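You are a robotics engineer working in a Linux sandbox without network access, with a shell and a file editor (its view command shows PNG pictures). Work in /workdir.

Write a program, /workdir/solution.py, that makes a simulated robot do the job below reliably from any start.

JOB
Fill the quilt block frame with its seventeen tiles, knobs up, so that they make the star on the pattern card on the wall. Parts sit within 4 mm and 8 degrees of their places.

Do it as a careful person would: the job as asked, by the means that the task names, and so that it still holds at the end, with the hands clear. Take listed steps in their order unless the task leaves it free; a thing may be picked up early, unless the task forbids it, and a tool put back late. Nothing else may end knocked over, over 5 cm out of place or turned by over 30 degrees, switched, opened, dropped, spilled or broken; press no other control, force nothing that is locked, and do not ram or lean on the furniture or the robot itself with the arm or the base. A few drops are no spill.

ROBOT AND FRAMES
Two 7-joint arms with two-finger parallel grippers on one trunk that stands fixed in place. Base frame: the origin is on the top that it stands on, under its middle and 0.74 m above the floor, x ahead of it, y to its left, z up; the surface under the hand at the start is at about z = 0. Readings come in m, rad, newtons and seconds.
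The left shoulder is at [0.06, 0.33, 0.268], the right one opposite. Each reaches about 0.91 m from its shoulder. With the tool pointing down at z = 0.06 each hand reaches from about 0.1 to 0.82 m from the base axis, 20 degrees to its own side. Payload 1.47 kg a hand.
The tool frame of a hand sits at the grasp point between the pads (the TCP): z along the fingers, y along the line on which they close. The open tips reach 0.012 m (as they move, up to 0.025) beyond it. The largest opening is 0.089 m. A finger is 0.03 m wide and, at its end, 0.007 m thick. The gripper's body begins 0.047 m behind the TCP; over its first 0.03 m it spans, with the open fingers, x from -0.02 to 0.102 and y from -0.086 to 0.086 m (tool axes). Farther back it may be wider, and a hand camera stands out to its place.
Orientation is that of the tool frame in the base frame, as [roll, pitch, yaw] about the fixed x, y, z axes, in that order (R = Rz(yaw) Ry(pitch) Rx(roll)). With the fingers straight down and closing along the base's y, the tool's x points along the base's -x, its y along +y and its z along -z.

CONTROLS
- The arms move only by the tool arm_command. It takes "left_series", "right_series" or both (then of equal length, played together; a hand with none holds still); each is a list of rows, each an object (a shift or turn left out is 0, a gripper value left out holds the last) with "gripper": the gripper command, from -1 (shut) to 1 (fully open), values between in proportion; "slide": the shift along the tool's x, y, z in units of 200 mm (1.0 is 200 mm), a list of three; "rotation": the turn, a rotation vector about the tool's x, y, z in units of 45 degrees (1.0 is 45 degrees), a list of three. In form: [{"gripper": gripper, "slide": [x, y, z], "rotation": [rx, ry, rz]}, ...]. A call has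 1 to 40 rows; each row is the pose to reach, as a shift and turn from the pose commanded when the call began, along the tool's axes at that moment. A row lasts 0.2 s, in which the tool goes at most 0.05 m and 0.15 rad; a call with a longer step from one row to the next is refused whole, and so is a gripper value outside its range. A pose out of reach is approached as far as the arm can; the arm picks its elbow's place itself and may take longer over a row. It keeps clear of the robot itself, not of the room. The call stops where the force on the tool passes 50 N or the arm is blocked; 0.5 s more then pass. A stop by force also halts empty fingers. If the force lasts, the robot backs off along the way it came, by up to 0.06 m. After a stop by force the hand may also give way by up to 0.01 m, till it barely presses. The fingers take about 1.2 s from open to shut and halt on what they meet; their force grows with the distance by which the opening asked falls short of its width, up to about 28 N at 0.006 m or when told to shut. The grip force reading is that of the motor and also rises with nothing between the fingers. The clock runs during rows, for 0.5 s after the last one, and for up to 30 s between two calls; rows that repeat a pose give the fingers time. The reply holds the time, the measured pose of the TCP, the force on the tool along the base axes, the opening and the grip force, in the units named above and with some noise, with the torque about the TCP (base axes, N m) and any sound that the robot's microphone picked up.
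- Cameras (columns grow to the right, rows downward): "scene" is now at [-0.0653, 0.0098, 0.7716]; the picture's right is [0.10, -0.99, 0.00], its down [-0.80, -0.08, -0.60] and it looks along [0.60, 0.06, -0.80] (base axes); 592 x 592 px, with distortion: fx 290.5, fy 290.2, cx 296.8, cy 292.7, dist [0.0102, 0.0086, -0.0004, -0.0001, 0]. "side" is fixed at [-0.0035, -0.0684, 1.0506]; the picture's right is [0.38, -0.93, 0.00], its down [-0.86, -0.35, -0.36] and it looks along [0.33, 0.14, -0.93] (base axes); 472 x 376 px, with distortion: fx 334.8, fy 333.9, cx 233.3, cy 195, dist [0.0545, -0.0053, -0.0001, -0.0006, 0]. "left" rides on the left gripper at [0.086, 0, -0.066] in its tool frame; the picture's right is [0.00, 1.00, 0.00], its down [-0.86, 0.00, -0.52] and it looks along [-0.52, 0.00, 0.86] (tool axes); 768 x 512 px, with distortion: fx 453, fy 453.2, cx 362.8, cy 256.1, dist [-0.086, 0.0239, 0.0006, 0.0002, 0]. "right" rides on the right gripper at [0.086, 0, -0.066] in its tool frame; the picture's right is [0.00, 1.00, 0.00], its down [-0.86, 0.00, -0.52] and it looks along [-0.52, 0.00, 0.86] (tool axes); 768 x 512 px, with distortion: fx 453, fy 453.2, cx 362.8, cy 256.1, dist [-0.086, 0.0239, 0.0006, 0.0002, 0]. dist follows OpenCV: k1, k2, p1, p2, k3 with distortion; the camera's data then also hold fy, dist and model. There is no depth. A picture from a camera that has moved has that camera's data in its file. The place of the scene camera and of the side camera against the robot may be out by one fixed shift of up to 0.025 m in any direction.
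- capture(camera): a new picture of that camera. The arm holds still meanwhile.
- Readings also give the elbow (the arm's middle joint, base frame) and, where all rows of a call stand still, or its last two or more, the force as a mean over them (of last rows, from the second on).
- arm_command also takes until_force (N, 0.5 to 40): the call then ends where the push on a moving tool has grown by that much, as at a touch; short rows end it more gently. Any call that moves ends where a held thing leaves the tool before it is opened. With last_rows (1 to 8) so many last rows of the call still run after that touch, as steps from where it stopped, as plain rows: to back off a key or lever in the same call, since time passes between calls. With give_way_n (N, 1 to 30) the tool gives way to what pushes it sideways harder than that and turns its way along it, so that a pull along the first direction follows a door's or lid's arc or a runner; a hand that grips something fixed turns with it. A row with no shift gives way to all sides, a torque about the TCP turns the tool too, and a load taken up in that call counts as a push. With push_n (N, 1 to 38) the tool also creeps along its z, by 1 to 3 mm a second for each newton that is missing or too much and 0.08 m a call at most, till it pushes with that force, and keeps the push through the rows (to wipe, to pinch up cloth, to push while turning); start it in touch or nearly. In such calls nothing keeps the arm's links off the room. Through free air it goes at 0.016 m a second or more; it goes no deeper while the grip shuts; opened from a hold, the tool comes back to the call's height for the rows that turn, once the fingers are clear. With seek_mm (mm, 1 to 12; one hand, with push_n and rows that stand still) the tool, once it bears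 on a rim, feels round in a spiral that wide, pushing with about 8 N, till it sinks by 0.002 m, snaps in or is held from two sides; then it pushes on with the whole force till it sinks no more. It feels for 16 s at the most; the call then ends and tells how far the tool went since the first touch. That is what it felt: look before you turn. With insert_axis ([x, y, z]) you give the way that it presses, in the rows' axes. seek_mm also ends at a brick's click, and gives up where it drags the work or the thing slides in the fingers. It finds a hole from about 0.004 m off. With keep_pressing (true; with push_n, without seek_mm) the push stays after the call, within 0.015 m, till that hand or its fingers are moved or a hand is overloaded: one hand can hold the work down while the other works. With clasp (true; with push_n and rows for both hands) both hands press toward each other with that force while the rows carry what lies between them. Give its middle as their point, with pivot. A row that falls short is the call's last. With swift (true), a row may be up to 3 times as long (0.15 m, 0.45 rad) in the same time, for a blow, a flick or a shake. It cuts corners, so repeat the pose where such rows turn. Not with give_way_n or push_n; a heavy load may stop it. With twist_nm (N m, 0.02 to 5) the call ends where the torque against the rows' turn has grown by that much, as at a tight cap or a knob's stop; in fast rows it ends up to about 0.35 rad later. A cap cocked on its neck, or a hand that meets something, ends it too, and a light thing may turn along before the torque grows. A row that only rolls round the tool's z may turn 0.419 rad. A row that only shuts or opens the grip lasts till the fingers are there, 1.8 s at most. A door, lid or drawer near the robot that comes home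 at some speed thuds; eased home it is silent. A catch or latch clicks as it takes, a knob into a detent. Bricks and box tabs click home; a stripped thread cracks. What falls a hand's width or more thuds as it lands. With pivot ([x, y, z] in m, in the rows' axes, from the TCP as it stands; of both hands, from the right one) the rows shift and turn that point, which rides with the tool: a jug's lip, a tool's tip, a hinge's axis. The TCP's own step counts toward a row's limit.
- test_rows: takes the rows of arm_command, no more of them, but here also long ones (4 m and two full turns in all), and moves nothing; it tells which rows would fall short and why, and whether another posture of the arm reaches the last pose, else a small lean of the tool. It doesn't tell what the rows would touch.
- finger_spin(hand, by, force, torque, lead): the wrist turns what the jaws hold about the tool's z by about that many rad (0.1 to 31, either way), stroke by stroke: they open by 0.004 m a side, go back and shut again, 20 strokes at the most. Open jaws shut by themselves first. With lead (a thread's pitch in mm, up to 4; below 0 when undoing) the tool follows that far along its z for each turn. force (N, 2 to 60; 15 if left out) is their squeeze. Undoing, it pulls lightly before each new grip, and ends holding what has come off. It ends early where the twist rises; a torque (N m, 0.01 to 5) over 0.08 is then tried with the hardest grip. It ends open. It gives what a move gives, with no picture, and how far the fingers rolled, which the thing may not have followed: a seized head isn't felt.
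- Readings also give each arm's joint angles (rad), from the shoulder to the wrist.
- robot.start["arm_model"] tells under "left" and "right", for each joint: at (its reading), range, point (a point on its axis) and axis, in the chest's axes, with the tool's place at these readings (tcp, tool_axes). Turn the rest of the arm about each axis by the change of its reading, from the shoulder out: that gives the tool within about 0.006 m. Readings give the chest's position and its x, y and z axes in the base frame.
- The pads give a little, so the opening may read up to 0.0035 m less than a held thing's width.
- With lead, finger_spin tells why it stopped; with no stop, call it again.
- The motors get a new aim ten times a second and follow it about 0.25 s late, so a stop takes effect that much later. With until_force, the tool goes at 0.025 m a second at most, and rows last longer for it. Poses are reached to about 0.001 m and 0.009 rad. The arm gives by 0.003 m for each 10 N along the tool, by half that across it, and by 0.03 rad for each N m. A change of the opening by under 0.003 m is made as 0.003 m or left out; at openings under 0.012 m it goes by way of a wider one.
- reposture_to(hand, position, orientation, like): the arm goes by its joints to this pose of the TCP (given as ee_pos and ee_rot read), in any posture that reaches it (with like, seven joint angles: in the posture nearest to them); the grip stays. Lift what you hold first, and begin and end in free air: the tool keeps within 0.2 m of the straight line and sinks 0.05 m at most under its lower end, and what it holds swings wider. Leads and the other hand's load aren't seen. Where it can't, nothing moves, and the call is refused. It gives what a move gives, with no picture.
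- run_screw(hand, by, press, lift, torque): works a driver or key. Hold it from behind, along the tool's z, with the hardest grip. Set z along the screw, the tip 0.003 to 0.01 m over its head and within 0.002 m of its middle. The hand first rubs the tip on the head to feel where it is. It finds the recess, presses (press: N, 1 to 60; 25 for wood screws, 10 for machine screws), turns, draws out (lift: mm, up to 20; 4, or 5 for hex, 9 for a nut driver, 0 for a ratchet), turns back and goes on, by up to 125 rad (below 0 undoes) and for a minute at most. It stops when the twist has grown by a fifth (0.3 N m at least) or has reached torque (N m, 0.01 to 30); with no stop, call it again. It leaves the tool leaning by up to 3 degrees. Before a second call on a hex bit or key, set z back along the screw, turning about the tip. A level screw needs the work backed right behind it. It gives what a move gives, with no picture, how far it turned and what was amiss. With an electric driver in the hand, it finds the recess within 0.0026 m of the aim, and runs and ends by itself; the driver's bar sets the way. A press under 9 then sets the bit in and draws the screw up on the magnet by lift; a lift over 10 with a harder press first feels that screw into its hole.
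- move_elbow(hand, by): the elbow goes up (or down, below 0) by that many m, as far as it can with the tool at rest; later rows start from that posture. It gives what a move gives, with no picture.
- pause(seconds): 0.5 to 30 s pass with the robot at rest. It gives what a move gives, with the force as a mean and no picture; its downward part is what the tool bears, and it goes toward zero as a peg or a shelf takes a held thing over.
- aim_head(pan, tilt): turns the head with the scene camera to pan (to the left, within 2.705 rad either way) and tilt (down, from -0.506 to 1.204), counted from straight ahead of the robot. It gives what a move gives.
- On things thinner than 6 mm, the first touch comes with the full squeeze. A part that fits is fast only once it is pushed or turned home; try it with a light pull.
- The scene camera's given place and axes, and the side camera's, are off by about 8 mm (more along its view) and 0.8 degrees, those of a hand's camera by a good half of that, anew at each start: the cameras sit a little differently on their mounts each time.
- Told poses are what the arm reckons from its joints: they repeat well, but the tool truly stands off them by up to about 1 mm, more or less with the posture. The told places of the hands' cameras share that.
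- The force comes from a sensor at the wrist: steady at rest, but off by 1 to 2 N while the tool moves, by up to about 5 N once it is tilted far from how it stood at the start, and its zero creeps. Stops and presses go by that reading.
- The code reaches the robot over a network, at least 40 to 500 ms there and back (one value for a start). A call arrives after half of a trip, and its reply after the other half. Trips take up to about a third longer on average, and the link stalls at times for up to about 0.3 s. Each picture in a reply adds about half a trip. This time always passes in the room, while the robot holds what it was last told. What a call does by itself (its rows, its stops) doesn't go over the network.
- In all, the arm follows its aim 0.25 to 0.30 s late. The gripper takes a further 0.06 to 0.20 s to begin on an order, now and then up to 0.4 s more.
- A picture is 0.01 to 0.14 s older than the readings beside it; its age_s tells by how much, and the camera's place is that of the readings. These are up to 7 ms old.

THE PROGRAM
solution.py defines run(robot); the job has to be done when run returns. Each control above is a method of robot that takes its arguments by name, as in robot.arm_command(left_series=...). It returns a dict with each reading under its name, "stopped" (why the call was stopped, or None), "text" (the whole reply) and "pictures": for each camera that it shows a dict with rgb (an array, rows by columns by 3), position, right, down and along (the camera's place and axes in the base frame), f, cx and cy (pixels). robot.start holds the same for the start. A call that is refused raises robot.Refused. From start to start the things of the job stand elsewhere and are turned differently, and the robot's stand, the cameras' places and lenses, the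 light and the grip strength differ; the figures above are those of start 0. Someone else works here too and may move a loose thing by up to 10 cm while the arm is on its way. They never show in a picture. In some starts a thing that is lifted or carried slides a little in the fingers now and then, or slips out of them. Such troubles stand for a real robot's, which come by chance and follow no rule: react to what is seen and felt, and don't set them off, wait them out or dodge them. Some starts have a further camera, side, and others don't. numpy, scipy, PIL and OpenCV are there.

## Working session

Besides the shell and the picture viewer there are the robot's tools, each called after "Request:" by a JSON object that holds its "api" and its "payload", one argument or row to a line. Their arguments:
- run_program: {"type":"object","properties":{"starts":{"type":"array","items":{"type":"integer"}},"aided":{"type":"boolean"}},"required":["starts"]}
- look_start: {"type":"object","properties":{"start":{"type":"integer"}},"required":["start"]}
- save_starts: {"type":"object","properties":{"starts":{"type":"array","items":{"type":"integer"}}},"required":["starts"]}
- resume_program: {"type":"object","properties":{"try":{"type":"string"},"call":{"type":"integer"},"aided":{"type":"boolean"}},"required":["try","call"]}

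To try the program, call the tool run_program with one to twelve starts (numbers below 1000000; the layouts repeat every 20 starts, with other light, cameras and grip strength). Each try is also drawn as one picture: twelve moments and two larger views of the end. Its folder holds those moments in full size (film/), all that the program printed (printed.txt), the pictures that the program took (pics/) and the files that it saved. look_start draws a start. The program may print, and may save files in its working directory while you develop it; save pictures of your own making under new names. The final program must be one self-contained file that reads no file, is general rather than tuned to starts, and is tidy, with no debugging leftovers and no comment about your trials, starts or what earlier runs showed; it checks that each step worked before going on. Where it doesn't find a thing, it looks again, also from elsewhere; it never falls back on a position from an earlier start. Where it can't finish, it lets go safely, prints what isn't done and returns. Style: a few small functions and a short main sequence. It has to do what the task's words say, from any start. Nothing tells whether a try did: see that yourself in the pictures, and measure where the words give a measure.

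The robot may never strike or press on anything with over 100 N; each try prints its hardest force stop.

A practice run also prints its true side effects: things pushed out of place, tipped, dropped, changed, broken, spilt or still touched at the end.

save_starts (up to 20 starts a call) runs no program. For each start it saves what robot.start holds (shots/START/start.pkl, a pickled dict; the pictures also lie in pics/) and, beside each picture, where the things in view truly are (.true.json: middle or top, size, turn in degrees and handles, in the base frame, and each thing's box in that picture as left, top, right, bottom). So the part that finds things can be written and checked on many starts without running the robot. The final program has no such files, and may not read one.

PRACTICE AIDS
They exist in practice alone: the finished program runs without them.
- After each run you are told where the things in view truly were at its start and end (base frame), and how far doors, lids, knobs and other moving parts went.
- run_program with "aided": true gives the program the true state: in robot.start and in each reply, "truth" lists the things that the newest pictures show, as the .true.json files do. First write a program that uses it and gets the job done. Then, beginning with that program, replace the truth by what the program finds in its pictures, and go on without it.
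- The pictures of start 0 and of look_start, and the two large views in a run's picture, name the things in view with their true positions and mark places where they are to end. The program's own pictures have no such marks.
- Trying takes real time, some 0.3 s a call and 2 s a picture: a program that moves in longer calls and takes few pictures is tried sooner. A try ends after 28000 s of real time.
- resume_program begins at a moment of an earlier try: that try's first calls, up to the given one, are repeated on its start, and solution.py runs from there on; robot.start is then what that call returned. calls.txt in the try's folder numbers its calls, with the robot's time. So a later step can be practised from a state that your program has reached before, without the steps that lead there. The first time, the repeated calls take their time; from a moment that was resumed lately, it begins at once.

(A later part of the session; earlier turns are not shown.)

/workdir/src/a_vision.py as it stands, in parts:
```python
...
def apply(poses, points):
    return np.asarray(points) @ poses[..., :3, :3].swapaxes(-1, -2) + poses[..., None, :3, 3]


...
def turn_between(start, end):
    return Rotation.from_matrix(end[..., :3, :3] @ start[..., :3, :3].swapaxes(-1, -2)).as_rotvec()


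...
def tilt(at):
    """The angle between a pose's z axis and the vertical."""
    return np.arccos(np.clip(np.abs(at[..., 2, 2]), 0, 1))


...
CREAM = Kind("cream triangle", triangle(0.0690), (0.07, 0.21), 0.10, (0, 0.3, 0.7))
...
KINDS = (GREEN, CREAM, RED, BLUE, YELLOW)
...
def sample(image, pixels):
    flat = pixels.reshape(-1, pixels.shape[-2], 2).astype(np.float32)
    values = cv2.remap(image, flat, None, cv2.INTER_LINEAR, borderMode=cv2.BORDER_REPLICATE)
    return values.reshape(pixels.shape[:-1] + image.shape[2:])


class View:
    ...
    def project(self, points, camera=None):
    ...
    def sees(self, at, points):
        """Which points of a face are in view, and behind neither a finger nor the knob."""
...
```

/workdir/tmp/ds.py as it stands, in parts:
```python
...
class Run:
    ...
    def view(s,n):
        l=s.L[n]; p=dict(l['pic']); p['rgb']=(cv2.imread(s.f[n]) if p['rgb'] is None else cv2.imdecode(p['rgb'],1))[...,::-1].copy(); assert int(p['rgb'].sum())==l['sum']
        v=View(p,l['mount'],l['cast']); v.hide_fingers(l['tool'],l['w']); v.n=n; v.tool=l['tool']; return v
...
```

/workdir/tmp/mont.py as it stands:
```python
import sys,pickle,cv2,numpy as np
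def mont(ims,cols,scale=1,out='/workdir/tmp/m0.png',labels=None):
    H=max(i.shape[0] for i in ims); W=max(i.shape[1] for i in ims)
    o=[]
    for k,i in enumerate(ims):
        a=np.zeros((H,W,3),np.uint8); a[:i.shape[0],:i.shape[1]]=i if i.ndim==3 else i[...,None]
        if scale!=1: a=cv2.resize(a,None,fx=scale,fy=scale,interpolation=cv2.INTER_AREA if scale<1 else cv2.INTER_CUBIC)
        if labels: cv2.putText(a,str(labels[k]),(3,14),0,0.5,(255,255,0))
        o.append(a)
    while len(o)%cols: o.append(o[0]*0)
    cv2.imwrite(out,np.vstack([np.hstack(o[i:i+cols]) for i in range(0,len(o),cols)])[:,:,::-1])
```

```bash
cd /workdir && cat src/b_arm.py
```

```text
# ---------------------------------------------------------------- moving

DOWN = pose(turn=(np.pi, 0, 0))   # the tool pointing down, its camera toward x
HAND = [(x, side * y, z) for side in (-1, 1) for x, y, z in   # corners of the gripper and its camera
        ((-0.02, 0.06, -0.047), (0.02, 0.06, -0.047), (0.102, 0.025, -0.047), (0.115, 0.025, -0.08))]


class Arm:
    """One arm with its gripper and camera; frame is where this arm sees the quilt frame."""

    def __init__(self, robot, name):
        self.robot, self.name, self.frame = robot, name, None
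        self.side = 1 if name == "left" else -1
        model, chest = robot.start["arm_model"][name], np.array(robot.start["chest position"])
        self.joints, self.axes = chest + model["point"], unit(np.array(model["axis"]))
        self.first_angles, self.limits = np.array(model["at"]), np.array(model["range"])
        self.first_tool = pose(chest + model["tcp"], -Rotation.from_matrix(model["tool_axes"]).as_rotvec())
        self.mount, self.cast = np.eye(4), np.zeros(3)
        self.reply = robot.start
        self.aim = self.tool()

    def read(self, reading):
        return self.reply[f"{self.name}_{reading}"]

    def tool(self):
        return pose(self.read("ee_pos"), Rotation.from_euler("xyz", self.read("ee_rot")).as_rotvec())

    def holds_knob(self):
        return abs(self.read("grip_width") - 2 * KNOB_RADIUS) < 0.006

    def forward(self, angles):
        """For each row of joint angles: the tool's pose, and the joints' places and axes."""
        moved, joints, axes = np.eye(4), [], []
        for joint, axis, angle in zip(self.joints, self.axes, (angles - self.first_angles).T):
            moved = moved @ pose(joint, np.outer(angle, axis)) @ pose(-joint)
            joints.append(moved[:, :3] @ (*joint, 1))
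            axes.append(moved[:, :3, :3] @ axis)
        return moved @ self.first_tool, np.stack(joints, axis=1), np.stack(axes, axis=1)

    def postures(self, tools):
        """Joint angles that reach, or come near, each tool pose with the elbow upright."""
        bearing = (apply(tools, [(0, 0, -0.25)])[:, 0] - self.joints[0]) @ (1, 1j, 0)
        angles = np.tile([0, 0, 0, 2.2, 0, 0.9, 0], (len(tools), 1))
        angles[:, 0] = -self.side * np.angle(bearing)
        angles[:, 6] = self.side * np.angle(tools[:, :3, 0] @ (1, 1j, 0) / bearing)
        for _ in range(12):
            reached, joints, axes = self.forward(angles)
            axes[:, 2] = 0
            rates = np.concatenate([np.cross(axes, reached[:, None, :3, 3] - joints), axes], axis=2)
            miss = np.hstack([(tools - reached)[:, :3, 3], turn_between(reached, tools)])[..., None]
            step = (rates @ np.linalg.solve(rates.swapaxes(1, 2) @ rates + 1e-5 * np.eye(6), miss))[..., 0]
            angles += step / np.maximum(1, 2.5 * np.abs(step).max(axis=1, keepdims=True))
        return angles

    def wall_gap(self, points):
        x, y, _ = (points - self.frame[:3, 3]).T
        return np.minimum(TABLE[0] - x, TABLE[1] - np.abs(y)).min(axis=0)

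    def effort(self, tools):
        """How awkward each tool pose is; infinite where out of reach or too near to something."""
        angles = self.postures(tools)
        reached, joints, _ = self.forward(angles)
        hand = apply(tools, HAND)
        margin = np.minimum(angles - self.limits[:, 0], self.limits[:, 1] - angles)
        safe = ((np.abs(reached - tools).max(axis=(1, 2)) < 0.001) & (margin.min(axis=1) > 0.04)
                & (margin[:, 6] > 0.45) & (margin[:, 4] > 1) & (angles[:, 5] > 0.2)
                & (self.wall_gap(joints[:, 2:]) > 0.085) & (self.wall_gap(hand) > 0.02)
                & (np.linalg.norm((hand - self.joints[0])[..., :2], axis=2).min(axis=1) > 0.085)
                & (hand[..., 2].min(axis=1) > FLOOR_Z + THICK + KNOB_HEIGHT))
        cramp = np.maximum(0.2 - margin, 0).sum(axis=1)
        return np.where(safe, 2 * tilt(tools) ** 2 + 0.05 * (angles[:, 4::2] ** 2).sum(axis=1) + 6 * cramp, np.inf)

    def easiest(self, tools, extra=0):
        cost = self.effort(tools) + extra
        check(np.isfinite(cost.min()), f"the {self.name} arm can't reach there safely")
        return tools[cost.argmin()]

    def reposture(self, goal):
        """Go by the joints, through free air, to the goal."""
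        self.reply = self.robot.reposture_to(
            hand=self.name, position=goal[:3, 3].tolist(), like=self.postures(goal[None])[0].tolist(),
            orientation=Rotation.from_matrix(goal[:3, :3]).as_euler("xyz").tolist())
        self.arrive(goal)

    def arrive(self, goal):
        there = not self.reply["stopped"] and distance(self.tool(), goal) < 0.004
        self.aim = goal if there else self.tool()
        check(there, f"the {self.name} arm fell short: {self.reply['stopped']}")

    def command(self, path, gripper=None, **options):
        rows = [{"slide": (step[:3, 3] / 0.2).tolist(),
                 "rotation": (turn_between(np.eye(4), step) / (np.pi / 4)).tolist(),
                 **({} if gripper is None else {"gripper": gripper})}
                for step in np.linalg.inv(self.aim) @ path]
        self.reply = self.robot.arm_command(**{f"{self.name}_series": rows}, **options)

    def line(self, goal, step):
        shift, turn = (goal - self.aim)[:3, 3], turn_between(self.aim, goal)
        count = int(max(np.linalg.norm(shift) / step, np.linalg.norm(turn) / 0.12)) + 1
        return np.array([shifted(self.aim, shift * k / count, turn * k / count) for k in range(1, count + 1)])

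    def move(self, goal, step=0.02):
        self.command(self.line(goal, step))
        self.arrive(goal)

    def feel(self, goal):
        """Go slowly toward the goal, and stop at a touch."""
        self.command(self.line(goal, 0.003), until_force=3.5)
        self.aim = min(self.line(goal, 0.0002), key=lambda at: distance(at, self.tool())) \
            if self.reply["stopped"] else goal

    def carry(self, goal):
        """Swing round the shoulder to the goal without dipping."""
        start, end = self.postures(np.array([self.aim, goal]))
        count = min(40, int(max(distance(self.aim, goal) / 0.025, np.abs(end - start)[::2].sum() / 0.11)) + 3)
        path = self.forward(np.linspace(start, end, count + 1))[0]
        path[:, 2, 3] = np.linspace(self.aim[2, 3], goal[2, 3], count + 1)
        self.command(path[1:])
        self.arrive(goal)

    def grip(self, gripper):
        self.command(self.aim[None], gripper)

    def let_go(self):
        self.grip(OPEN)
        self.move(self.aim @ pose(-0.03 * UP), 0.01)
        self.move(shifted(self.aim, 0.05 * UP))

    def park(self):
        goal = pose(self.frame[:3, 3] + (0.08, 0.36 * self.side, 0.25)) @ DOWN
        if distance(self.aim, goal) > 0.002:
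            self.reposture(goal)

    def look(self):
        view = View(self.robot.capture(camera=self.name)["pictures"][self.name], self.mount, self.cast)
        view.hide_fingers(self.tool(), self.read("grip_width"))
        return view

    def look_at(self, spot, height, yaw, aside=0):
        """A view of a spot given from the frame, from the bearing nearest to yaw that is in reach."""
        around = pose((*(self.frame[:2, 3] + spot), height), yaw * UP) @ spins(16)
        tools = around @ DOWN @ pose((0.42 * height - 0.058, aside, 0))
        self.reposture(self.easiest(tools, -5 * spins(16)[:, 0, 0]))
        return self.look()

    def calibrate(self, swing):
        """Measure the empty frame, and with it the camera's mount and colour cast."""
        self.mount, self.cast = np.eye(4), np.zeros(3)
        bearing = np.angle((self.frame[:3, 3] - self.joints[0]) @ (1, 1j, 0)) + swing
        views = [self.look_at((0, 0), height, bearing + sign * yaw, sign * aside)
                 for height, yaw, aside in ((0.2, -1.57, 0.08), (0.14, 0, 0.05), (0.25, 0, 0.12)) for sign in (1, -1)]
        frame, mount, support = calibrate(views, self.frame)
        check(support > 0.7, f"the {self.name} camera can't make out the frame")
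        self.frame, self.mount, self.cast = frame, mount, colour_cast(views, frame)
```

```bash
cd /workdir && cat src/c_job.py; cat src/z_dev.py
```

```text
# ---------------------------------------------------------------- handling a tile
# A grip is the tool's pose in the tile's own frame.

SNUG, ROOMY = 1.012, 0.95   # a tile's distance from the frame's middle, as a share of that on the card
SLANT = 0.55                # the most that the fingers may lean among the knobs in the frame


def seat_pose(arm, seat, spread=SNUG):
    return arm.frame @ shifted(seat.pose, seat.pose[:3, 3] * (spread - 1, spread - 1, 0))


def hover(tools):
    return shifted(tools @ pose(-0.06 * UP), 0.025 * UP)


def lifted(tool, kind, grip):
    """The tool pose raised till the held tile clears all knobs."""
    lowest = apply(tool @ np.linalg.inv(grip), kind.corners)[:, 2].min()
    return shifted(tool, max(CARRY_Z - FINGER_TIP - lowest, 0.025) * UP)


def choose_grip(arm, tile, seat):
    """The grip to close on the tile's knob, and what it becomes as the pads square the knob up."""
    yaw, pitch, roll = (part.ravel() for part in np.meshgrid(
        np.arange(24) * np.pi / 12, np.arange(-9, 15) / 10, np.linspace(-0.3, 0.3, 5)))
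    depth = (KNOB_HEIGHT - 0.002 - 0.010 * np.abs(np.sin(pitch))) / np.cos(pitch) - 0.015 * np.abs(roll)
    on_knob = pose(KNOB_HEIGHT * UP, np.outer(yaw, UP)) @ DOWN
    pitched = pose(turn=np.outer(pitch, (0, 1, 0))) @ pose(np.outer(np.minimum(depth, 0.016) - FINGER_TIP, UP))
    closing, holding = on_knob @ pose(turn=np.outer(roll, (1, 0, 0))) @ pitched, on_knob @ pitched
    placing = np.min([arm.effort(seat_pose(arm, seat) @ spin @ holding[2::5])
                      for spin in spins(tile.kind.symmetry)], axis=0).repeat(5)
    cost = (arm.effort(tile.pose @ closing) + 0.1 * arm.effort(hover(tile.pose @ closing))
            + np.minimum(placing + 3 * (np.abs(pitch) > SLANT), 3) + 2 * np.abs(pitch) + 4 * np.abs(roll))
    check(np.isfinite(cost.min()), f"a {tile.kind.name} lies out of reach")
    return closing[cost.argmin()], holding[cost.argmin()]


def find_again(arm, tile):
    """The tile's pose as the hand's camera shows it now."""
    views = [arm.look()]
    found, support = refine(tile, views, 0.3 * ROUGH)
    if support < 0.8:
        guess = search(tile.kind, views, tile.pose[None], ROUGH)
        found, support = max((found, support), refine(tile, views, 0.6 * ROUGH, guess), key=lambda fit: fit[1])
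    check(support > 0.6, f"a {tile.kind.name} is not seen where it was")
    return found.pose


def pick(arm, tile, seat):
    """Lift the tile by its knob; returns the grip."""
    closing, holding = choose_grip(arm, tile, seat)
    arm.reposture(hover(tile.pose @ closing))
    goal = find_again(arm, tile) @ closing
    arm.move(goal @ pose(-0.025 * UP))
    arm.feel(goal)
    check(distance(arm.aim, goal) < 0.008, f"the fingers met something over a {tile.kind.name}")
    arm.grip(SHUT)
    check(arm.holds_knob(), f"the fingers missed the knob of a {tile.kind.name}")
    arm.move(lifted(arm.aim, tile.kind, holding), 0.01)
    return holding


def measure_grip(arm, kind, grip):
    """The grip as the camera shows it, since the tile may have slid in the fingers."""
    check(arm.holds_knob(), f"a {kind.name} slipped out of the fingers")
    return np.linalg.inv(find_again(arm, Tile(kind, arm.tool() @ np.linalg.inv(grip)))) @ arm.tool()


def place(arm, seat, first_grip, spread):
    """Lower the held tile to the frame's floor, where spread gives it room, and slide it home."""
    check(tilt(first_grip) < SLANT, f"a {seat.kind.name} needs a straighter grip")
    tool = arm.easiest(seat_pose(arm, seat, spread) @ spins(seat.kind.symmetry) @ first_grip)
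    entry = tool @ np.linalg.inv(first_grip)
    slide = (seat_pose(arm, seat) - entry)[:3, 3]
    arm.carry(lifted(tool, seat.kind, first_grip))
    for nudge in [0 * UP, *square(0.002)]:
        grip = measure_grip(arm, seat.kind, first_grip)
        goal = arm.easiest(shifted(entry @ grip, nudge)[None])
        arm.move(lifted(goal, seat.kind, grip))
        arm.feel(shifted(goal, -0.005 * UP))
        height = (arm.tool() - goal)[2, 3]
        if height < 0.0045:
            arm.move(shifted(entry @ grip, slide + (height + 0.001) * UP), 0.002)
            return arm.let_go()
        arm.move(lifted(goal, seat.kind, grip), 0.01)
    raise Setback(f"a {seat.kind.name} won't go into its seat")


def carry_aside(arm, kind, grip, spot):
    """Bring the held tile over the spot, as level as the hand can set it down."""
    upright = unit(np.cross(grip[:3, 2], -UP)) * tilt(grip)
    eased = pose(turn=np.outer(np.linspace(0, 1, 16), upright)) @ grip
    tools = (pose(spot) @ spins(24)[:, None] @ eased).reshape(-1, 4, 4)
    arm.carry(lifted(arm.easiest(tools, 10 * tilt(tools @ np.linalg.inv(grip)) ** 2), kind, grip))


def is_seated(arm, seat, view):
    at = seat_pose(arm, seat, 1.005)
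    tile, support = refine(Tile(seat.kind, at), [view], ROUGH * (0.5, 0.5, 0.1, 0.03, 0.03, 0.5))
    return support > 0.7 and np.abs(apply(tile.pose - at, seat.kind.corners)).max() < 0.0022


# ---------------------------------------------------------------- the job

class Quilt:
    """The arms, the star's seats, which of them are filled, and where loose tiles were seen."""

    def __init__(self, robot):
        self.robot = robot
        self.arms, self.seats, self.filled, self.loose = [], [], [], []
        self.tries = Counter()

    def scene(self):
        return View(self.robot.capture(camera="scene")["pictures"]["scene"])

    def use(self, arm):
        """Get the other arms out of this one's way."""
        for other in self.arms:
            if other is not arm:
                other.park()
        return arm

    def prepare(self, yaw):
        """Find the frame, read the card and calibrate the hands' cameras; yaw varies the views."""
        self.robot.aim_head(pan=0.3 * np.sin(yaw), tilt=0.85)
        frame = find_frame(self.scene())
        self.arms = self.arms or [Arm(self.robot, name) for name in ("left", "right")]
        for arm in self.arms:
            arm.frame = frame
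            arm.grip(OPEN)
            arm.park()
        seats = read_card(self.scene(), frame)
        for arm in self.arms:
            self.use(arm).calibrate(0.4 * np.sin(yaw))
        self.seats = seats

    def inspect(self):
        """Count as filled just those seats in which a tile is seen to sit right."""
        arm = self.use(min(self.arms, key=lambda arm: distance(arm.aim, arm.frame)))
        views = [arm.look_at((0, 0), 0.25, -arm.side * yaw) for yaw in (2.2, 0.8, -0.6)]
        self.filled = [seat for seat in self.seats if any(is_seated(arm, seat, view) for view in views)]

    def seated(self):
        return [Tile(seat.kind, seat_pose(self.arms[0], seat)) for seat in self.filled]

    def survey(self, yaw):
        """Find the loose tiles; each arm looks over its own side, from the bearing yaw."""
        views = [self.use(arm).look_at((x, y * arm.side), 0.25, yaw * arm.side) for arm in self.arms for x, y in
                 ((0.18, 0.42), (0.18, 0.25), (0.18, 0.06), (-0.08, 0.06), (-0.08, 0.25), (-0.08, 0.42))]
        for view, tile in itertools.product(views, self.seated()):
            view.strike_out(tile)
        grid = ground(self.arms[0].frame[:2, 3], 0.33, TABLE[1], 0.003, MAT_Z + THICK)
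        wanted = Counter(seat.kind for seat in self.seats if seat not in self.filled)
        self.loose = [tile for kind in wanted for tile in itertools.islice(find_tiles(kind, views, grid), wanted[kind])]

    def to_do(self):
        return [seat for seat in self.seats if seat not in self.filled and self.tries[seat] < TRIES]

    def next_move(self):
        """A tile and its seat: first what lies astray in the frame, then seat by seat."""
        middle = self.arms[0].frame
        moves = [(tile, seat) for seat in self.to_do() for tile in self.loose if tile.kind is seat.kind]
        astray = [move for move in moves if np.abs(move[0].pose - middle)[:2, 3].max() < OUTER + 0.02]
        if astray:
            tile, seat = min(astray, key=lambda move: (-move[0].pose[2, 3], distance(move[0].pose, move[1].pose)))
        else:
            seat = self.to_do()[0]
            tile = min((tile for tile in self.loose if tile.kind is seat.kind),
                       key=lambda tile: distance(tile.pose, middle), default=None)
        self.tries[seat] += 1
        check(tile, f"no loose {seat.kind.name} is in view")
        return tile, seat

    def free_spot(self, arm):
        """The place within easy reach, in the frame or on the mat, that has the most room."""
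        spots = ground(arm.frame[:2, 3] + (0, 0.18 * arm.side), 0.1, 0.18, 0.01, FLOOR_Z + THICK).reshape(-1, 3)
        spots = spots[np.linalg.norm((spots - arm.joints[0])[:, :2], axis=1) > 0.28]
        things = np.vstack([apply(arm.frame, Rails.points)] + [
            apply(tile.pose, size * tile.kind.points) for tile in self.loose + self.seated() for size in (0.4, 1)])
        return max(spots, key=lambda spot: np.linalg.norm(things - spot, axis=1).min())

    def hemmed_in(self, seat):
        """Whether a neighbour on the seat's inner side is already in."""
        return any(distance(other.pose, seat.pose) < 0.09
                   and distance(other.pose, pose()) < distance(seat.pose, pose()) - 0.005 for other in self.filled)

    def fill(self, tile, seat):
        self.loose.remove(tile)
        arm = self.use(max(self.arms, key=lambda arm: arm.side * (tile.pose - arm.frame)[1, 3]))
        grip = pick(arm, tile, seat)
        try:
            place(arm, seat, grip, 1 if self.hemmed_in(seat) else ROOMY)
        except Setback:
            if arm.holds_knob():
                carry_aside(arm, seat.kind, grip, self.free_spot(arm))
            raise
        if is_seated(arm, seat, arm.look()):
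            self.filled.append(seat)
        else:
            self.loose.append(Tile(seat.kind, find_again(arm, Tile(seat.kind, seat_pose(arm, seat)))))

    def free_hands(self):
        """Set down and let go of whatever a hand still holds, and raise the hands."""
        for arm in self.arms:
            if arm.holds_knob():
                arm.feel(shifted(arm.aim, (FINGER_TIP - arm.aim[2, 3]) * UP))
            if arm.aim[2, 3] < 0.2:
                arm.let_go()

    def report(self):
        missing = [seat.kind.name for seat in self.seats if seat not in self.filled]
        if not self.seats:
            print("Not done: no tile is placed, as the frame or the card could not be made out.")
        elif missing:
            print(f"Not done: these tiles are not in their places: {', '.join(missing)}.")
        else:
            print("Done: all seventeen tiles sit in the frame as on the card.")


def run(robot):
    quilt = Quilt(robot)
    for yaw in 2.4 * np.arange(ROUNDS):
        try:
            quilt.free_hands()
            if quilt.seats:
                quilt.inspect()
            else:
                quilt.prepare(yaw)
            if not quilt.to_do():
                break
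            quilt.survey(yaw)
            while quilt.to_do():
                quilt.fill(*quilt.next_move())
        except (Setback, robot.Refused) as problem:
            print(f"Looking again: {problem}")
    with suppress(Setback, robot.Refused):
        quilt.free_hands()
        for arm in quilt.arms:
            arm.park()
    quilt.report()


# ---- development log
import pickle as _pk, time as _tm, traceback as _tb
_run = run
def run(robot):
    np.set_printoptions(precision=4, suppress=True, linewidth=200)
    out = open("out.txt", "w"); LOG = []; t0 = _tm.time(); G = globals(); N = [0]
    def say(*a): print("%4.0f" % (_tm.time() - t0), *a, file=out, flush=True)
    def ps(p): return "(%.1f %.1f %.1f y%.1f t%.1f)" % (*(p[:3, 3] * 1000), np.degrees(np.arctan2(p[1, 0], p[0, 0])), np.degrees(tilt(p)))
    def wrap(o, n, after):
        f = o[n] if isinstance(o, dict) else getattr(o, n)
        def g(*a, **k):
            r = f(*a, **k); after(r, *a, **k); return r
        o.__setitem__(n, g) if isinstance(o, dict) else setattr(o, n, g)
    def st(s, what): say("   ", what, s.name[0], ps(s.tool()), s.read("joint angles"), "F", s.read("wrist_force"), "w", s.read("grip_width"), "clk", s.reply["clock"], (s.reply["stopped"] or "")[:110], s.reply.get("sound") or "")
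    wrap(Arm, "command", lambda r, s, path, *a, **k: st(s, "cmd%d" % len(path)))
    wrap(Arm, "reposture", lambda r, s, *a: st(s, "post"))
    def looked(v, s):
        v.n = len(LOG); p = dict(v.picture); p["rgb"] = None
        LOG.append(dict(h=s.name, pic=p, tool=s.tool(), w=s.read("grip_width"), mount=s.mount, cast=s.cast, frame=s.frame, fits=[], sum=int(v.picture["rgb"].sum()))); say("    look", v.n)
    wrap(Arm, "look", looked)
    def refined(r, tile, views, *a):
        LOG[views[-1].n]["fits"].append((KINDS.index(tile.kind), tile.pose, r[0].pose, r[1], [v.n for v in views], a))
        if not a or a[0][3] > 0.01: say("      refine", tile.kind.name[:5], len(views), ps(tile.pose), "->", ps(r[0].pose), "%.2f" % r[1])
        else: print(" [%s %.1f %.1f y%.1f s%.2f]" % (tile.kind.name[0], *((r[0].pose - tile.pose)[:2, 3] * 1000), np.degrees(turn_between(tile.pose, r[0].pose)[2]), r[1]), end="", file=out)
    wrap(G, "refine", refined)
    wrap(G, "calibrate", lambda r, *a: say("CAL", ps(r[0]), ps(r[1]), r[2]))
    wrap(G, "choose_grip", lambda r, arm, tile, seat: say("\nPICK", arm.name, tile.kind.name, ps(tile.pose), "seat", ps(seat.pose), "grip", ps(r[0]), ps(r[1])))
    wrap(G, "measure_grip", lambda r, arm, kind, grip: say("  HELD", ps(np.linalg.inv(grip)), "->", ps(np.linalg.inv(r))))
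    wrap(Quilt, "survey", lambda r, q, *a, **k: say("SURVEY", len(q.loose), "+", len(q.filled), *[t.kind.name[0] + ps(t.pose) for t in q.loose]))
    wrap(Quilt, "inspect", lambda r, q: say("\nINSPECT", "".join(s.kind.name[0] if s in q.filled else "-" for s in q.seats)))
    G["ROUNDS"] = 14
    wrap(Setback, "__init__", lambda r, s, *a: say("\nSETBACK", *a))
    try:
        _run(robot)
    except BaseException:
        say(_tb.format_exc()); raise
    finally:
        _pk.dump(LOG, open("log.pkl", "wb")); say("END")
```

```bash
cd /workdir/tmp && cat ds.py t7.py t8.py sum.sh ctx.sh; nproc; ls ../runs
```

```text
import sys,pickle,time,glob,json; sys.path[:0]=['/workdir/tmp']
from sol import *
from mont import mont
np.set_printoptions(precision=2,suppress=True,linewidth=170)
def ps(p): return "(%.1f %.1f %.1f y%.1f t%.1f)" % (*(p[:3, 3] * 1000), np.degrees(np.arctan2(p[1, 0], p[0, 0])), np.degrees(tilt(p)))
class Run:
    def __init__(s,name):
        s.d=sorted(glob.glob(f'/workdir/runs/{name}'))[-1]; s.L=pickle.load(open(s.d+'/log.pkl','rb'))
        s.f=sorted((f for f in glob.glob(s.d+'/pics/*.png') if f.endswith(('left.png','right.png')) and '/000_' not in f),key=lambda f:int(f.split('/')[-1].split('_')[0]))
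        if len(s.f)!=len(s.L): print('count',len(s.f),len(s.L))
    def view(s,n):
        l=s.L[n]; p=dict(l['pic']); p['rgb']=(cv2.imread(s.f[n]) if p['rgb'] is None else cv2.imdecode(p['rgb'],1))[...,::-1].copy(); assert int(p['rgb'].sum())==l['sum']
        v=View(p,l['mount'],l['cast']); v.hide_fingers(l['tool'],l['w']); v.n=n; v.tool=l['tool']; return v
def crop(v,tiles,c,r=120,size=500,gamma=.7):
    s=size/2/r
    uv=v.project(np.array([c]))[0]; x0,y0=int(uv[0])-r,int(uv[1])-r
    M=np.float32([[s,0,-x0*s],[0,s,-y0*s]])
    im=cv2.warpAffine(np.uint8(255*(v.picture['rgb']/255.)**gamma),M,(size,size),flags=cv2.INTER_CUBIC)
    for t,col in zip(tiles,[(255,0,255),(0,255,255)]*20):
        for p in v.project(apply(t.pose,t.kind.points))[v.sees(t.pose,t.kind.points)]: cv2.circle(im,(int(round((p[0]-x0)*s)),int(round((p[1]-y0)*s))),1,col,-1)
    return im
def showfit(R,n,i=-1,r=120,size=500):
    k,a,b,s,ns,_=R.L[n]['fits'][i]; return crop(R.view(n),[Tile(KINDS[k],b),Tile(KINDS[k],a)],b[:3,3],r,size)
_a=np.linspace(0,6.28,20); RING=np.c_[np.cos(_a),np.sin(_a),0*_a]*KNOB_RADIUS
def full(v,tiles,r=130,size=750):
    s=size/2/r; c=tiles[0].pose[:3,3]
    im=crop(v,tiles,c,r,size,.6); uv=v.project(np.array([c]))[0]; x0,y0=int(uv[0])-r,int(uv[1])-r
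    for t,col in zip(tiles,[(255,0,255),(0,255,255)]*20):
        for p in v.project(apply(t.pose,np.vstack([RING[::2],RING+UP*KNOB_HEIGHT,t.kind.corners-UP*THICK]))): cv2.circle(im,(int(round((p[0]-x0)*s)),int(round((p[1]-y0)*s))),2,col,-1)
    return im
# replay single-view fits of a run with the present code
from ds import *
R=Run(sys.argv[1])
class A:
    def look(s): return s.v
import sol
last=[]
_r=sol.refine
def rf(*a):
    r=_r(*a); last.append(r[1]); return r
sol.refine=rf
for n,l in enumerate(R.L):
    if not l['fits']: continue
    k,a,b,s,ns,d=l['fits'][0]
    if len(ns)==1 and l['w']<.02:
        x=A(); x.v=R.view(n); last.clear()
        try: p=find_again(x,Tile(KINDS[k],a))
        except Setback: print(n,'fail',last); continue
        print(n,KINDS[k].name[:5],np.array(last),ps(np.linalg.inv(a)@p))
    elif len(l['fits'])==17 and len(ns)==1:
        v=R.view(n); o=''
        for k,a,b,s,ns,d in l['fits']:
            t,s=_r(Tile(KINDS[k],a),[v],ROUGH*(.5,.5,.1,.03,.03,.5)); o+=' %s%.1f/%.2f'%(KINDS[k].name[0],np.abs(apply(t.pose-a,KINDS[k].corners)).max()*1000,s)
        print(n,o)
from ds import *
import sol
R=Run(sys.argv[1]); n=int(sys.argv[2]); V=[R.view(i) for i in range(n,n+12)]
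_r=sol.refine
def rf(*a):
    r=_r(*a); print('  ',ps(r[0].pose),'%.2f'%r[1],end=''); return r
sol.refine=rf
grid=ground(R.L[n]['frame'][:2,3],.33,.61,.003,.0185)
for k,c in zip(KINDS,sys.argv[3]):
    t=time.time(); F=list(itertools.islice(find_tiles(k,V,grid),int(c))); print('\n',k.name,len(F),round(time.time()-t,1))
for d in /workdir/runs/$1_start*; do echo "== $(basename $d) $(grep -c PICK $d/out.txt) picks, $(grep END $d/out.txt) $(grep CAL $d/out.txt | awk '{printf "%s %s %s %.2f | ",$3,$4,$6,$13}')"; grep -E "SETBACK|SURVEY|INSPECT|Error" $d/out.txt | sed -E 's/^ *[0-9]+ SURVEY ([0-9]+ \+ [0-9]+).*/[\1]/; s/SETBACK //; s/INSPECT //' | cut -c1-90 | tr '\n' ';'; echo; done
# ctx.sh run pattern before after [nth]
f=/workdir/runs/$1/out.txt; n=$(grep -nE "$2" $f | sed -n "${5:-1}p" | cut -d: -f1); sed -n "$((n-$3)),$((n+$4))p" $f | sed -E 's/\[[^]]*\] F/F/; s/ clk [0-9.]+//; s/ +/ /g; s/stopped in row ([0-9]+) \([a-z]+ hand\): /STOP\1 /; s/on the tool changed.*//' | cut -c1-${W:-150}
2
002_start8
003_start0
004_start0
005_start0
005_start13
005_start14
005_start3
006_start0
007_start0
008_start1
008_start13
008_start14
008_start2
008_start3
008_start8
```

```bash
cd /workdir/tmp && cat > u1.py <<'E'
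from ds import *
# list all in-hand views of run 007/008: kind, offsets in tool axes
import os
rows=[]
for name in ['007_start0','008_start1','008_start2','008_start3','008_start8','008_start13']:
    R=Run(name); o=[]
    for n,l in enumerate(R.L):
        if not l['fits']: continue
        k,a,b,s,ns,d=l['fits'][0]
        if len(ns)==1 and l['w']<.02:
            b=max(l['fits'],key=lambda f:f[3]); T=l['tool']
            dt=T[:3,:3].T@(b[2]-a)[:3,3]*1000; dr=np.degrees(T[:3,:3].T@turn_between(a,b[2]))
            rows.append((name,n,k))
            if np.abs(dt).max()>1.0 or np.abs(dr).max()>3: print(name,n,KINDS[k].name[:5],dt.round(1),dr.round(1),'%.2f'%b[3],'pitch %.0f'%np.degrees(tilt(np.linalg.inv(a)@T)))
print(len(rows)); pickle.dump(rows,open('inhand.pkl','wb'))
E
python3 u1.py
```

```text
007_start0 28 green [-0.2  0.1 -1.2] [ 0.   1.3 -0.1] 1.00 pitch 0
007_start0 31 green [-1.5  0.3  0.7] [-0.5 -3.9  1.1] 0.90 pitch 0
007_start0 34 green [ 1.4 -0.  -0.7] [-1.2  0.6 -0.1] 1.00 pitch 0
007_start0 40 cream [ 3.1 -0.3 -2.9] [ 0.2 11.5 -3.5] 0.97 pitch 0
007_start0 42 cream [ 2.5  0.6 -0.1] [-3.7  6.7 -1.6] 0.79 pitch 13
007_start0 65 cream [ 1.  -0.2 -0.4] [-0.8 -0.2  1.9] 0.82 pitch 11
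007_start0 80 red t [1.5 0.4 0.2] [ 0.3 -1.   0.3] 1.00 pitch 0
007_start0 83 red t [-1.2  0.7 -0.2] [ 0.2 -0.2  2.5] 0.88 pitch 0
007_start0 124 yello [-1.   0.2  0.9] [ 0.3  2.  -0.2] 0.81 pitch 0
007_start0 141 yello [ 0.3 -0.1 -1.6] [-1.2  1.9 -0. ] 0.96 pitch 0
007_start0 158 yello [-1.2 -0.4  2. ] [1.1 0.6 0.5] 0.92 pitch 0
008_start1 37 cream [ 3.8 -0.1  0.7] [ 0.6 -0.8 -0.4] 0.91 pitch 6
008_start1 38 cream [ 2.5 -0.6  0.4] [-0.2 -2.   0.3] 0.94 pitch 6
008_start1 39 cream [ 2.2 -0.3  0.4] [-0.2 -2.   0.5] 0.97 pitch 6
008_start1 40 cream [ 2.1 -0.6  0.4] [-0.2 -2.   0.4] 0.97 pitch 6
008_start1 41 cream [ 2.1 -0.6  0.4] [-0.2 -2.   0.4] 0.97 pitch 6
008_start1 61 cream [ 1.2  2.6 -0.1] [-5.6 -0.6  7.3] 0.98 pitch 29
008_start1 62 cream [0.7 1.4 0.6] [-2.4 -5.8  5.9] 0.98 pitch 29
008_start1 63 cream [0.5 0.7 0.3] [-1.1 -9.2  4.7] 0.87 pitch 29
008_start1 64 cream [-0.3  0.9  0.2] [ -3.6 -12.    5.6] 0.87 pitch 29
008_start1 65 cream [-0.6  1.6 -0.2] [ -4.8 -12.9   7.2] 0.89 pitch 29
008_start1 82 cream [ 1.7  0.7 -1.2] [ 1.9  0.6 -0.2] 0.88 pitch 6
008_start1 125 red t [ 0.4 -1.2  0. ] [-0.1 -0.2 -0.1] 1.00 pitch 0
008_start2 43 cream [ 1.4 -1.2  0.1] [-0.1 -0.6 -1.6] 0.85 pitch 0
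008_start2 111 cream [ 1.9 -3.   0.8] [-0.4  0.7  0.5] 0.81 pitch 0
008_start2 112 cream [ 1.3 -1.2 -0.2] [ 0.2 -0.8  0.2] 0.81 pitch 0
008_start2 113 cream [ 2.9 -4.6 -0.4] [-0.3  0.4  0.8] 0.83 pitch 0
008_start2 114 cream [ 2.3 -4.4 -0.5] [ 0.4 -0.6  0.6] 0.78 pitch 0
008_start2 115 cream [ 2.8 -4.5 -1.7] [ 0.2 -0.7  0.8] 0.86 pitch 0
008_start2 132 cream [ 1.6 -0.1 -2.2] [ 0.3 -0.7 -0.1] 0.82 pitch 0
008_start2 133 cream [ 1.7 -2.7 -0.4] [ 0.7 -1.1  0.2] 0.83 pitch 0
008_start2 134 cream [ 3.5 -5.9 -0.7] [-0.2  0.8  0.8] 0.83 pitch 0
008_start2 135 cream [ 3.1 -5.3 -0.6] [-0.2  0.4  0.9] 0.83 pitch 0
008_start2 136 cream [ 2.7 -4.1 -0.3] [-1.   0.7  1.4] 0.83 pitch 0
008_start2 153 cream [-0.8  1.2 -1. ] [ 1.9 -2.8 -0.9] 0.91 pitch 0
008_start2 154 cream [-0.7 -2.1 -1.6] [ 3.3 -3.7 -1.1] 0.85 pitch 0
008_start2 156 cream [-1.5 -1.9  0.4] [7.9 0.3 0.8] 0.75 pitch 0
008_start2 157 cream [1.8 1.5 2. ] [ 1.2  3.2 -4.8] 0.71 pitch 0
008_start2 174 cream [ 1.6 -0.1 -2.5] [ 0.6 -0.9 -0.1] 0.88 pitch 0
008_start2 175 cream [ 3.4 -1.8 -2.8] [ 0.7 -0.6  0.8] 0.83 pitch 0
008_start2 176 cream [ 2.8 -5.3 -0.7] [ 1.  -1.4  0.8] 0.83 pitch 0
008_start2 177 cream [ 1.1 -1.6 -0.1] [ 0.3 -1.   0.6] 0.82 pitch 0
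008_start2 178 cream [ 0.5  0.1 -2.7] [ 3.2 -5.  -0.4] 0.88 pitch 0
008_start3 46 cream [ 1.1  0.1 -0. ] [ 0.4 -0.9 -0.4] 0.89 pitch 23
008_start8 43 cream [ 0.4 -0.  -0. ] [ 0.8 -3.8 -0.3] 0.93 pitch 29
145
```

```bash
cd /workdir/tmp && cat mont.py && cat > u2.py <<'E'
from ds import *
ims=[]
for name,n in [('008_start1',37),('008_start2',113),('007_start0',40),('008_start1',61)]:
    R=Run(name); v=R.view(n); k,a,b,s,ns,d=R.L[n]['fits'][0]
    uv=v.project(a[None,:3,3])[0].astype(int); 
    y0=max(0,min(uv[1]-150,512-300)); x0=max(0,uv[0]-200)
    sl=np.s_[y0:y0+300,x0:x0+400]
    L=cv2.GaussianBlur(v.logs,(0,0),1.0)[sl]
    rgb=np.uint8(255*(v.picture['rgb'][sl]/255.)**.7)
    def g(x,lo,hi): return cv2.applyColorMap(np.uint8(np.clip((x-lo)/(hi-lo),0,1)*255),cv2.COLORMAP_TURBO)[...,::-1]
    ims.append(np.hstack([rgb,g(L[...,0]-L[...,1],-.1,.4),g(L[...,1]-L[...,2],-.1,.6)]))
cv2.imwrite('m0.png',np.vstack(ims)[...,::-1])
E
python3 u2.py
```

```text
import sys,pickle,cv2,numpy as np
def mont(ims,cols,scale=1,out='/workdir/tmp/m0.png',labels=None):
    H=max(i.shape[0] for i in ims); W=max(i.shape[1] for i in ims)
    o=[]
    for k,i in enumerate(ims):
        a=np.zeros((H,W,3),np.uint8); a[:i.shape[0],:i.shape[1]]=i if i.ndim==3 else i[...,None]
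        if scale!=1: a=cv2.resize(a,None,fx=scale,fy=scale,interpolation=cv2.INTER_AREA if scale<1 else cv2.INTER_CUBIC)
        if labels: cv2.putText(a,str(labels[k]),(3,14),0,0.5,(255,255,0))
        o.append(a)
    while len(o)%cols: o.append(o[0]*0)
    cv2.imwrite(out,np.vstack([np.hstack(o[i:i+cols]) for i in range(0,len(o),cols)])[:,:,::-1])
```

View /workdir/tmp/m0.png

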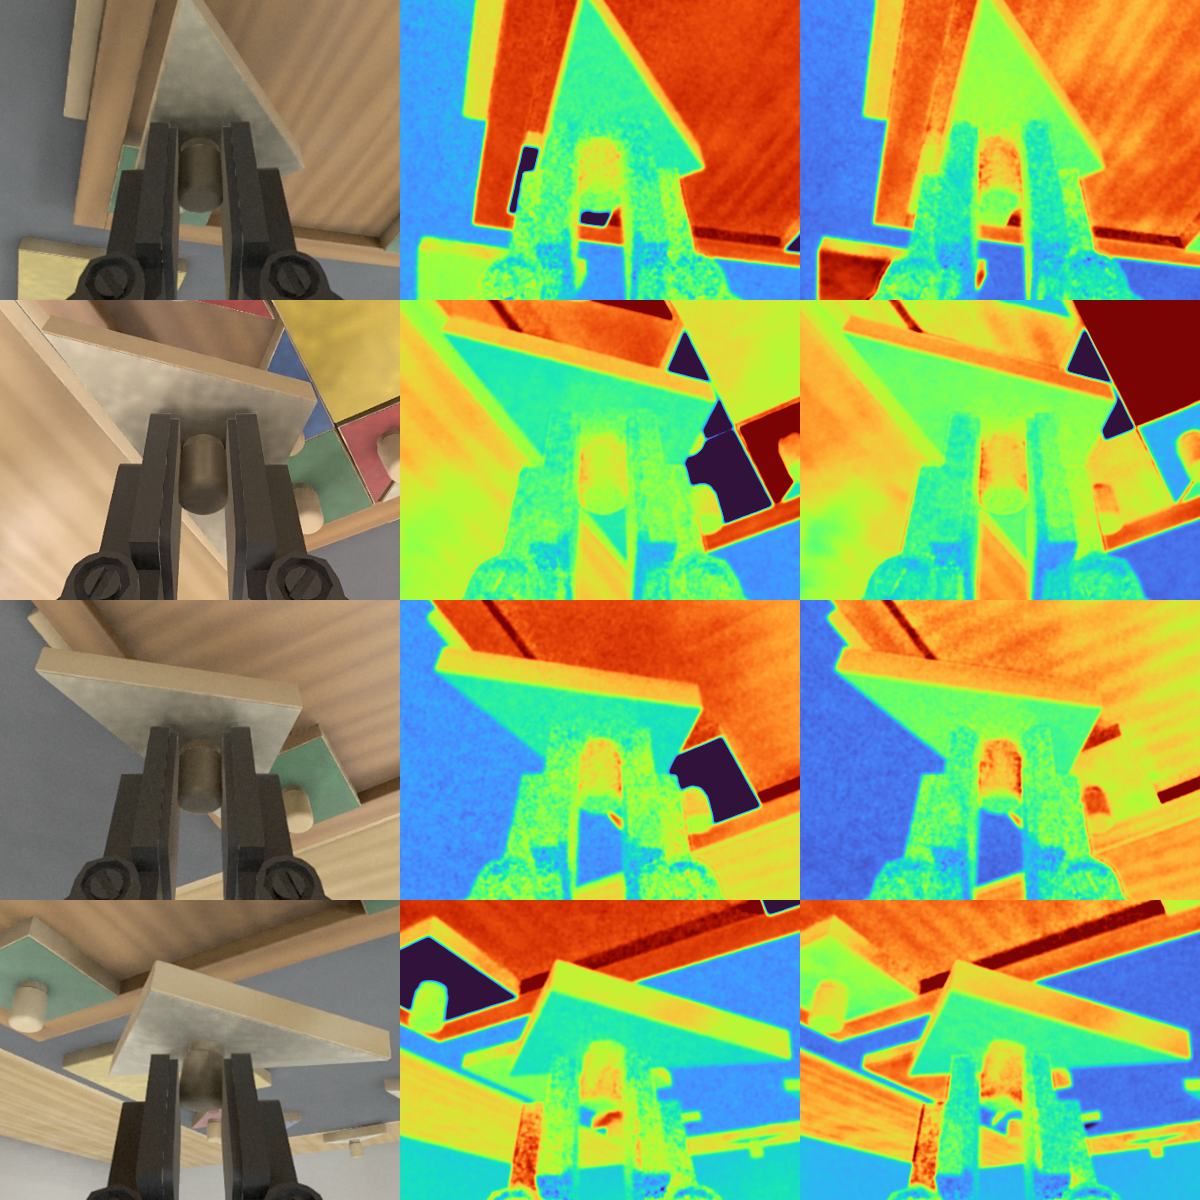

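```bash
cd /workdir/tmp && cat > u3.py <<'E'
from ds import *
for name in ['007_start0','008_start1','008_start2','008_start3','008_start8','008_start13']:
    R=Run(name); S={}
    for n,l in enumerate(R.L):
        F=[f for f in l['fits'] if f[0]==1 and f[3]>.8]
        for k,a,b,s,ns,d in F[:8]:
            typ='hand' if l['w']<.02 else 'survey' if len(ns)>1 else 'hover' if d[0][3]>.01 else 'seat'
            if typ=='hand': b=a
            for m in ns[:1]:
                v=R.view(m); ins=CREAM.points-.003*CREAM.normals; vis=v.sees(b,ins)
                if vis.sum()<5: continue
                h=sample(v.logs,v.project(apply(b,ins)))[vis]; h=h[:,0]-h[:,2]
                S.setdefault(typ,[]).append((np.median(h),np.subtract(*np.percentile(h,[84,16]))/2))
    print(name,' | '.join('%s %.2f..%.2f sd %.3f'%(t,np.min(x,0)[0],np.max(x,0)[0],np.median(x,0)[1]) for t,x in S.items()))
E
python3 u3.py; ls ../shots | head -30 | tr '\n' ' '; ls ../runs/008_start1; python3 -c "
import json,glob
f=glob.glob('/workdir/shots/1/pics/*scene*.true.json')[0]; d=json.load(open(f)); print(str(d)[:700])"
```

```text
0 1 10 11 12 13 14 15 16 17 18 19 2 3 4 5 6 7 8 9 calls.txt
film
film.png
log.pkl
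out.txt
pics
printed.txt
solution.py
{'time_s': 0.0, 'things': [{'name': 'large square tile', 'centre': [0.435, 0.11, 0.023], 'size': [0.099, 0.099, 0.027], 'yaw': -90.0, 'tilt': 0, 'foot_top_z': [0.009, 0.036], 'box': [233, 261, 262, 289]}, {'name': 'small square tile', 'centre': [0.51, -0.3, 0.023], 'size': [0.049, 0.049, 0.027], 'yaw': -48.0, 'tilt': 0, 'foot_top_z': [0.009, 0.036], 'box': [346, 238, 365, 254]}, {'name': 'large triangle tile', 'centre': [0.308, 0.264, 0.023], 'size': [0.07, 0.07, 0.027], 'yaw': -32.0, 'tilt': 0, 'foot_top_z': [0.009, 0.036], 'box': [186, 307, 216, 326]}, {'name': 'blue triangle tile', 'centre': [0.422, 0.283, 0.023], 'size': [0.049, 0.049, 0.027], 'yaw': 90.0, 'tilt': 0, 'foot_top_z': [0.009Traceback (most recent call last):
  File "/workdir/tmp/u3.py", line 7, in <module>
    typ='hand' if l['w']<.02 else 'survey' if len(ns)>1 else 'hover' if d[0][3]>.01 else 'seat'
                                                                        ~^^^
IndexError: tuple index out of range
```

```bash
cd /workdir/tmp && sed -i "s/'hover' if d\[0\]\[3\]>.01/'hover' if not d or d[0][3]>.01/" u3.py && python3 u3.py
```

```text
007_start0 survey 0.22..0.28 sd 0.007 | hover 0.26..0.30 sd 0.012 | hand 0.26..0.30 sd 0.020 | seat 0.26..0.29 sd 0.013
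008_start1 survey 0.23..0.27 sd 0.007 | hover 0.24..0.27 sd 0.013 | hand 0.24..0.32 sd 0.018 | seat 0.25..0.31 sd 0.010
008_start2 survey 0.24..0.28 sd 0.008 | hover 0.27..0.29 sd 0.019 | hand 0.26..0.31 sd 0.023 | seat 0.26..0.30 sd 0.012
008_start3 survey 0.23..0.25 sd 0.010 | hover 0.25..0.30 sd 0.031 | hand 0.29..0.32 sd 0.018 | seat 0.26..0.31 sd 0.013
008_start8 survey 0.22..0.26 sd 0.012 | hover 0.24..0.28 sd 0.015 | hand 0.21..0.29 sd 0.019 | seat 0.24..0.28 sd 0.013
008_start13 survey 0.25..0.27 sd 0.007 | hover 0.25..0.29 sd 0.015 | hand 0.23..0.30 sd 0.023 | seat 0.26..0.29 sd 0.010
```

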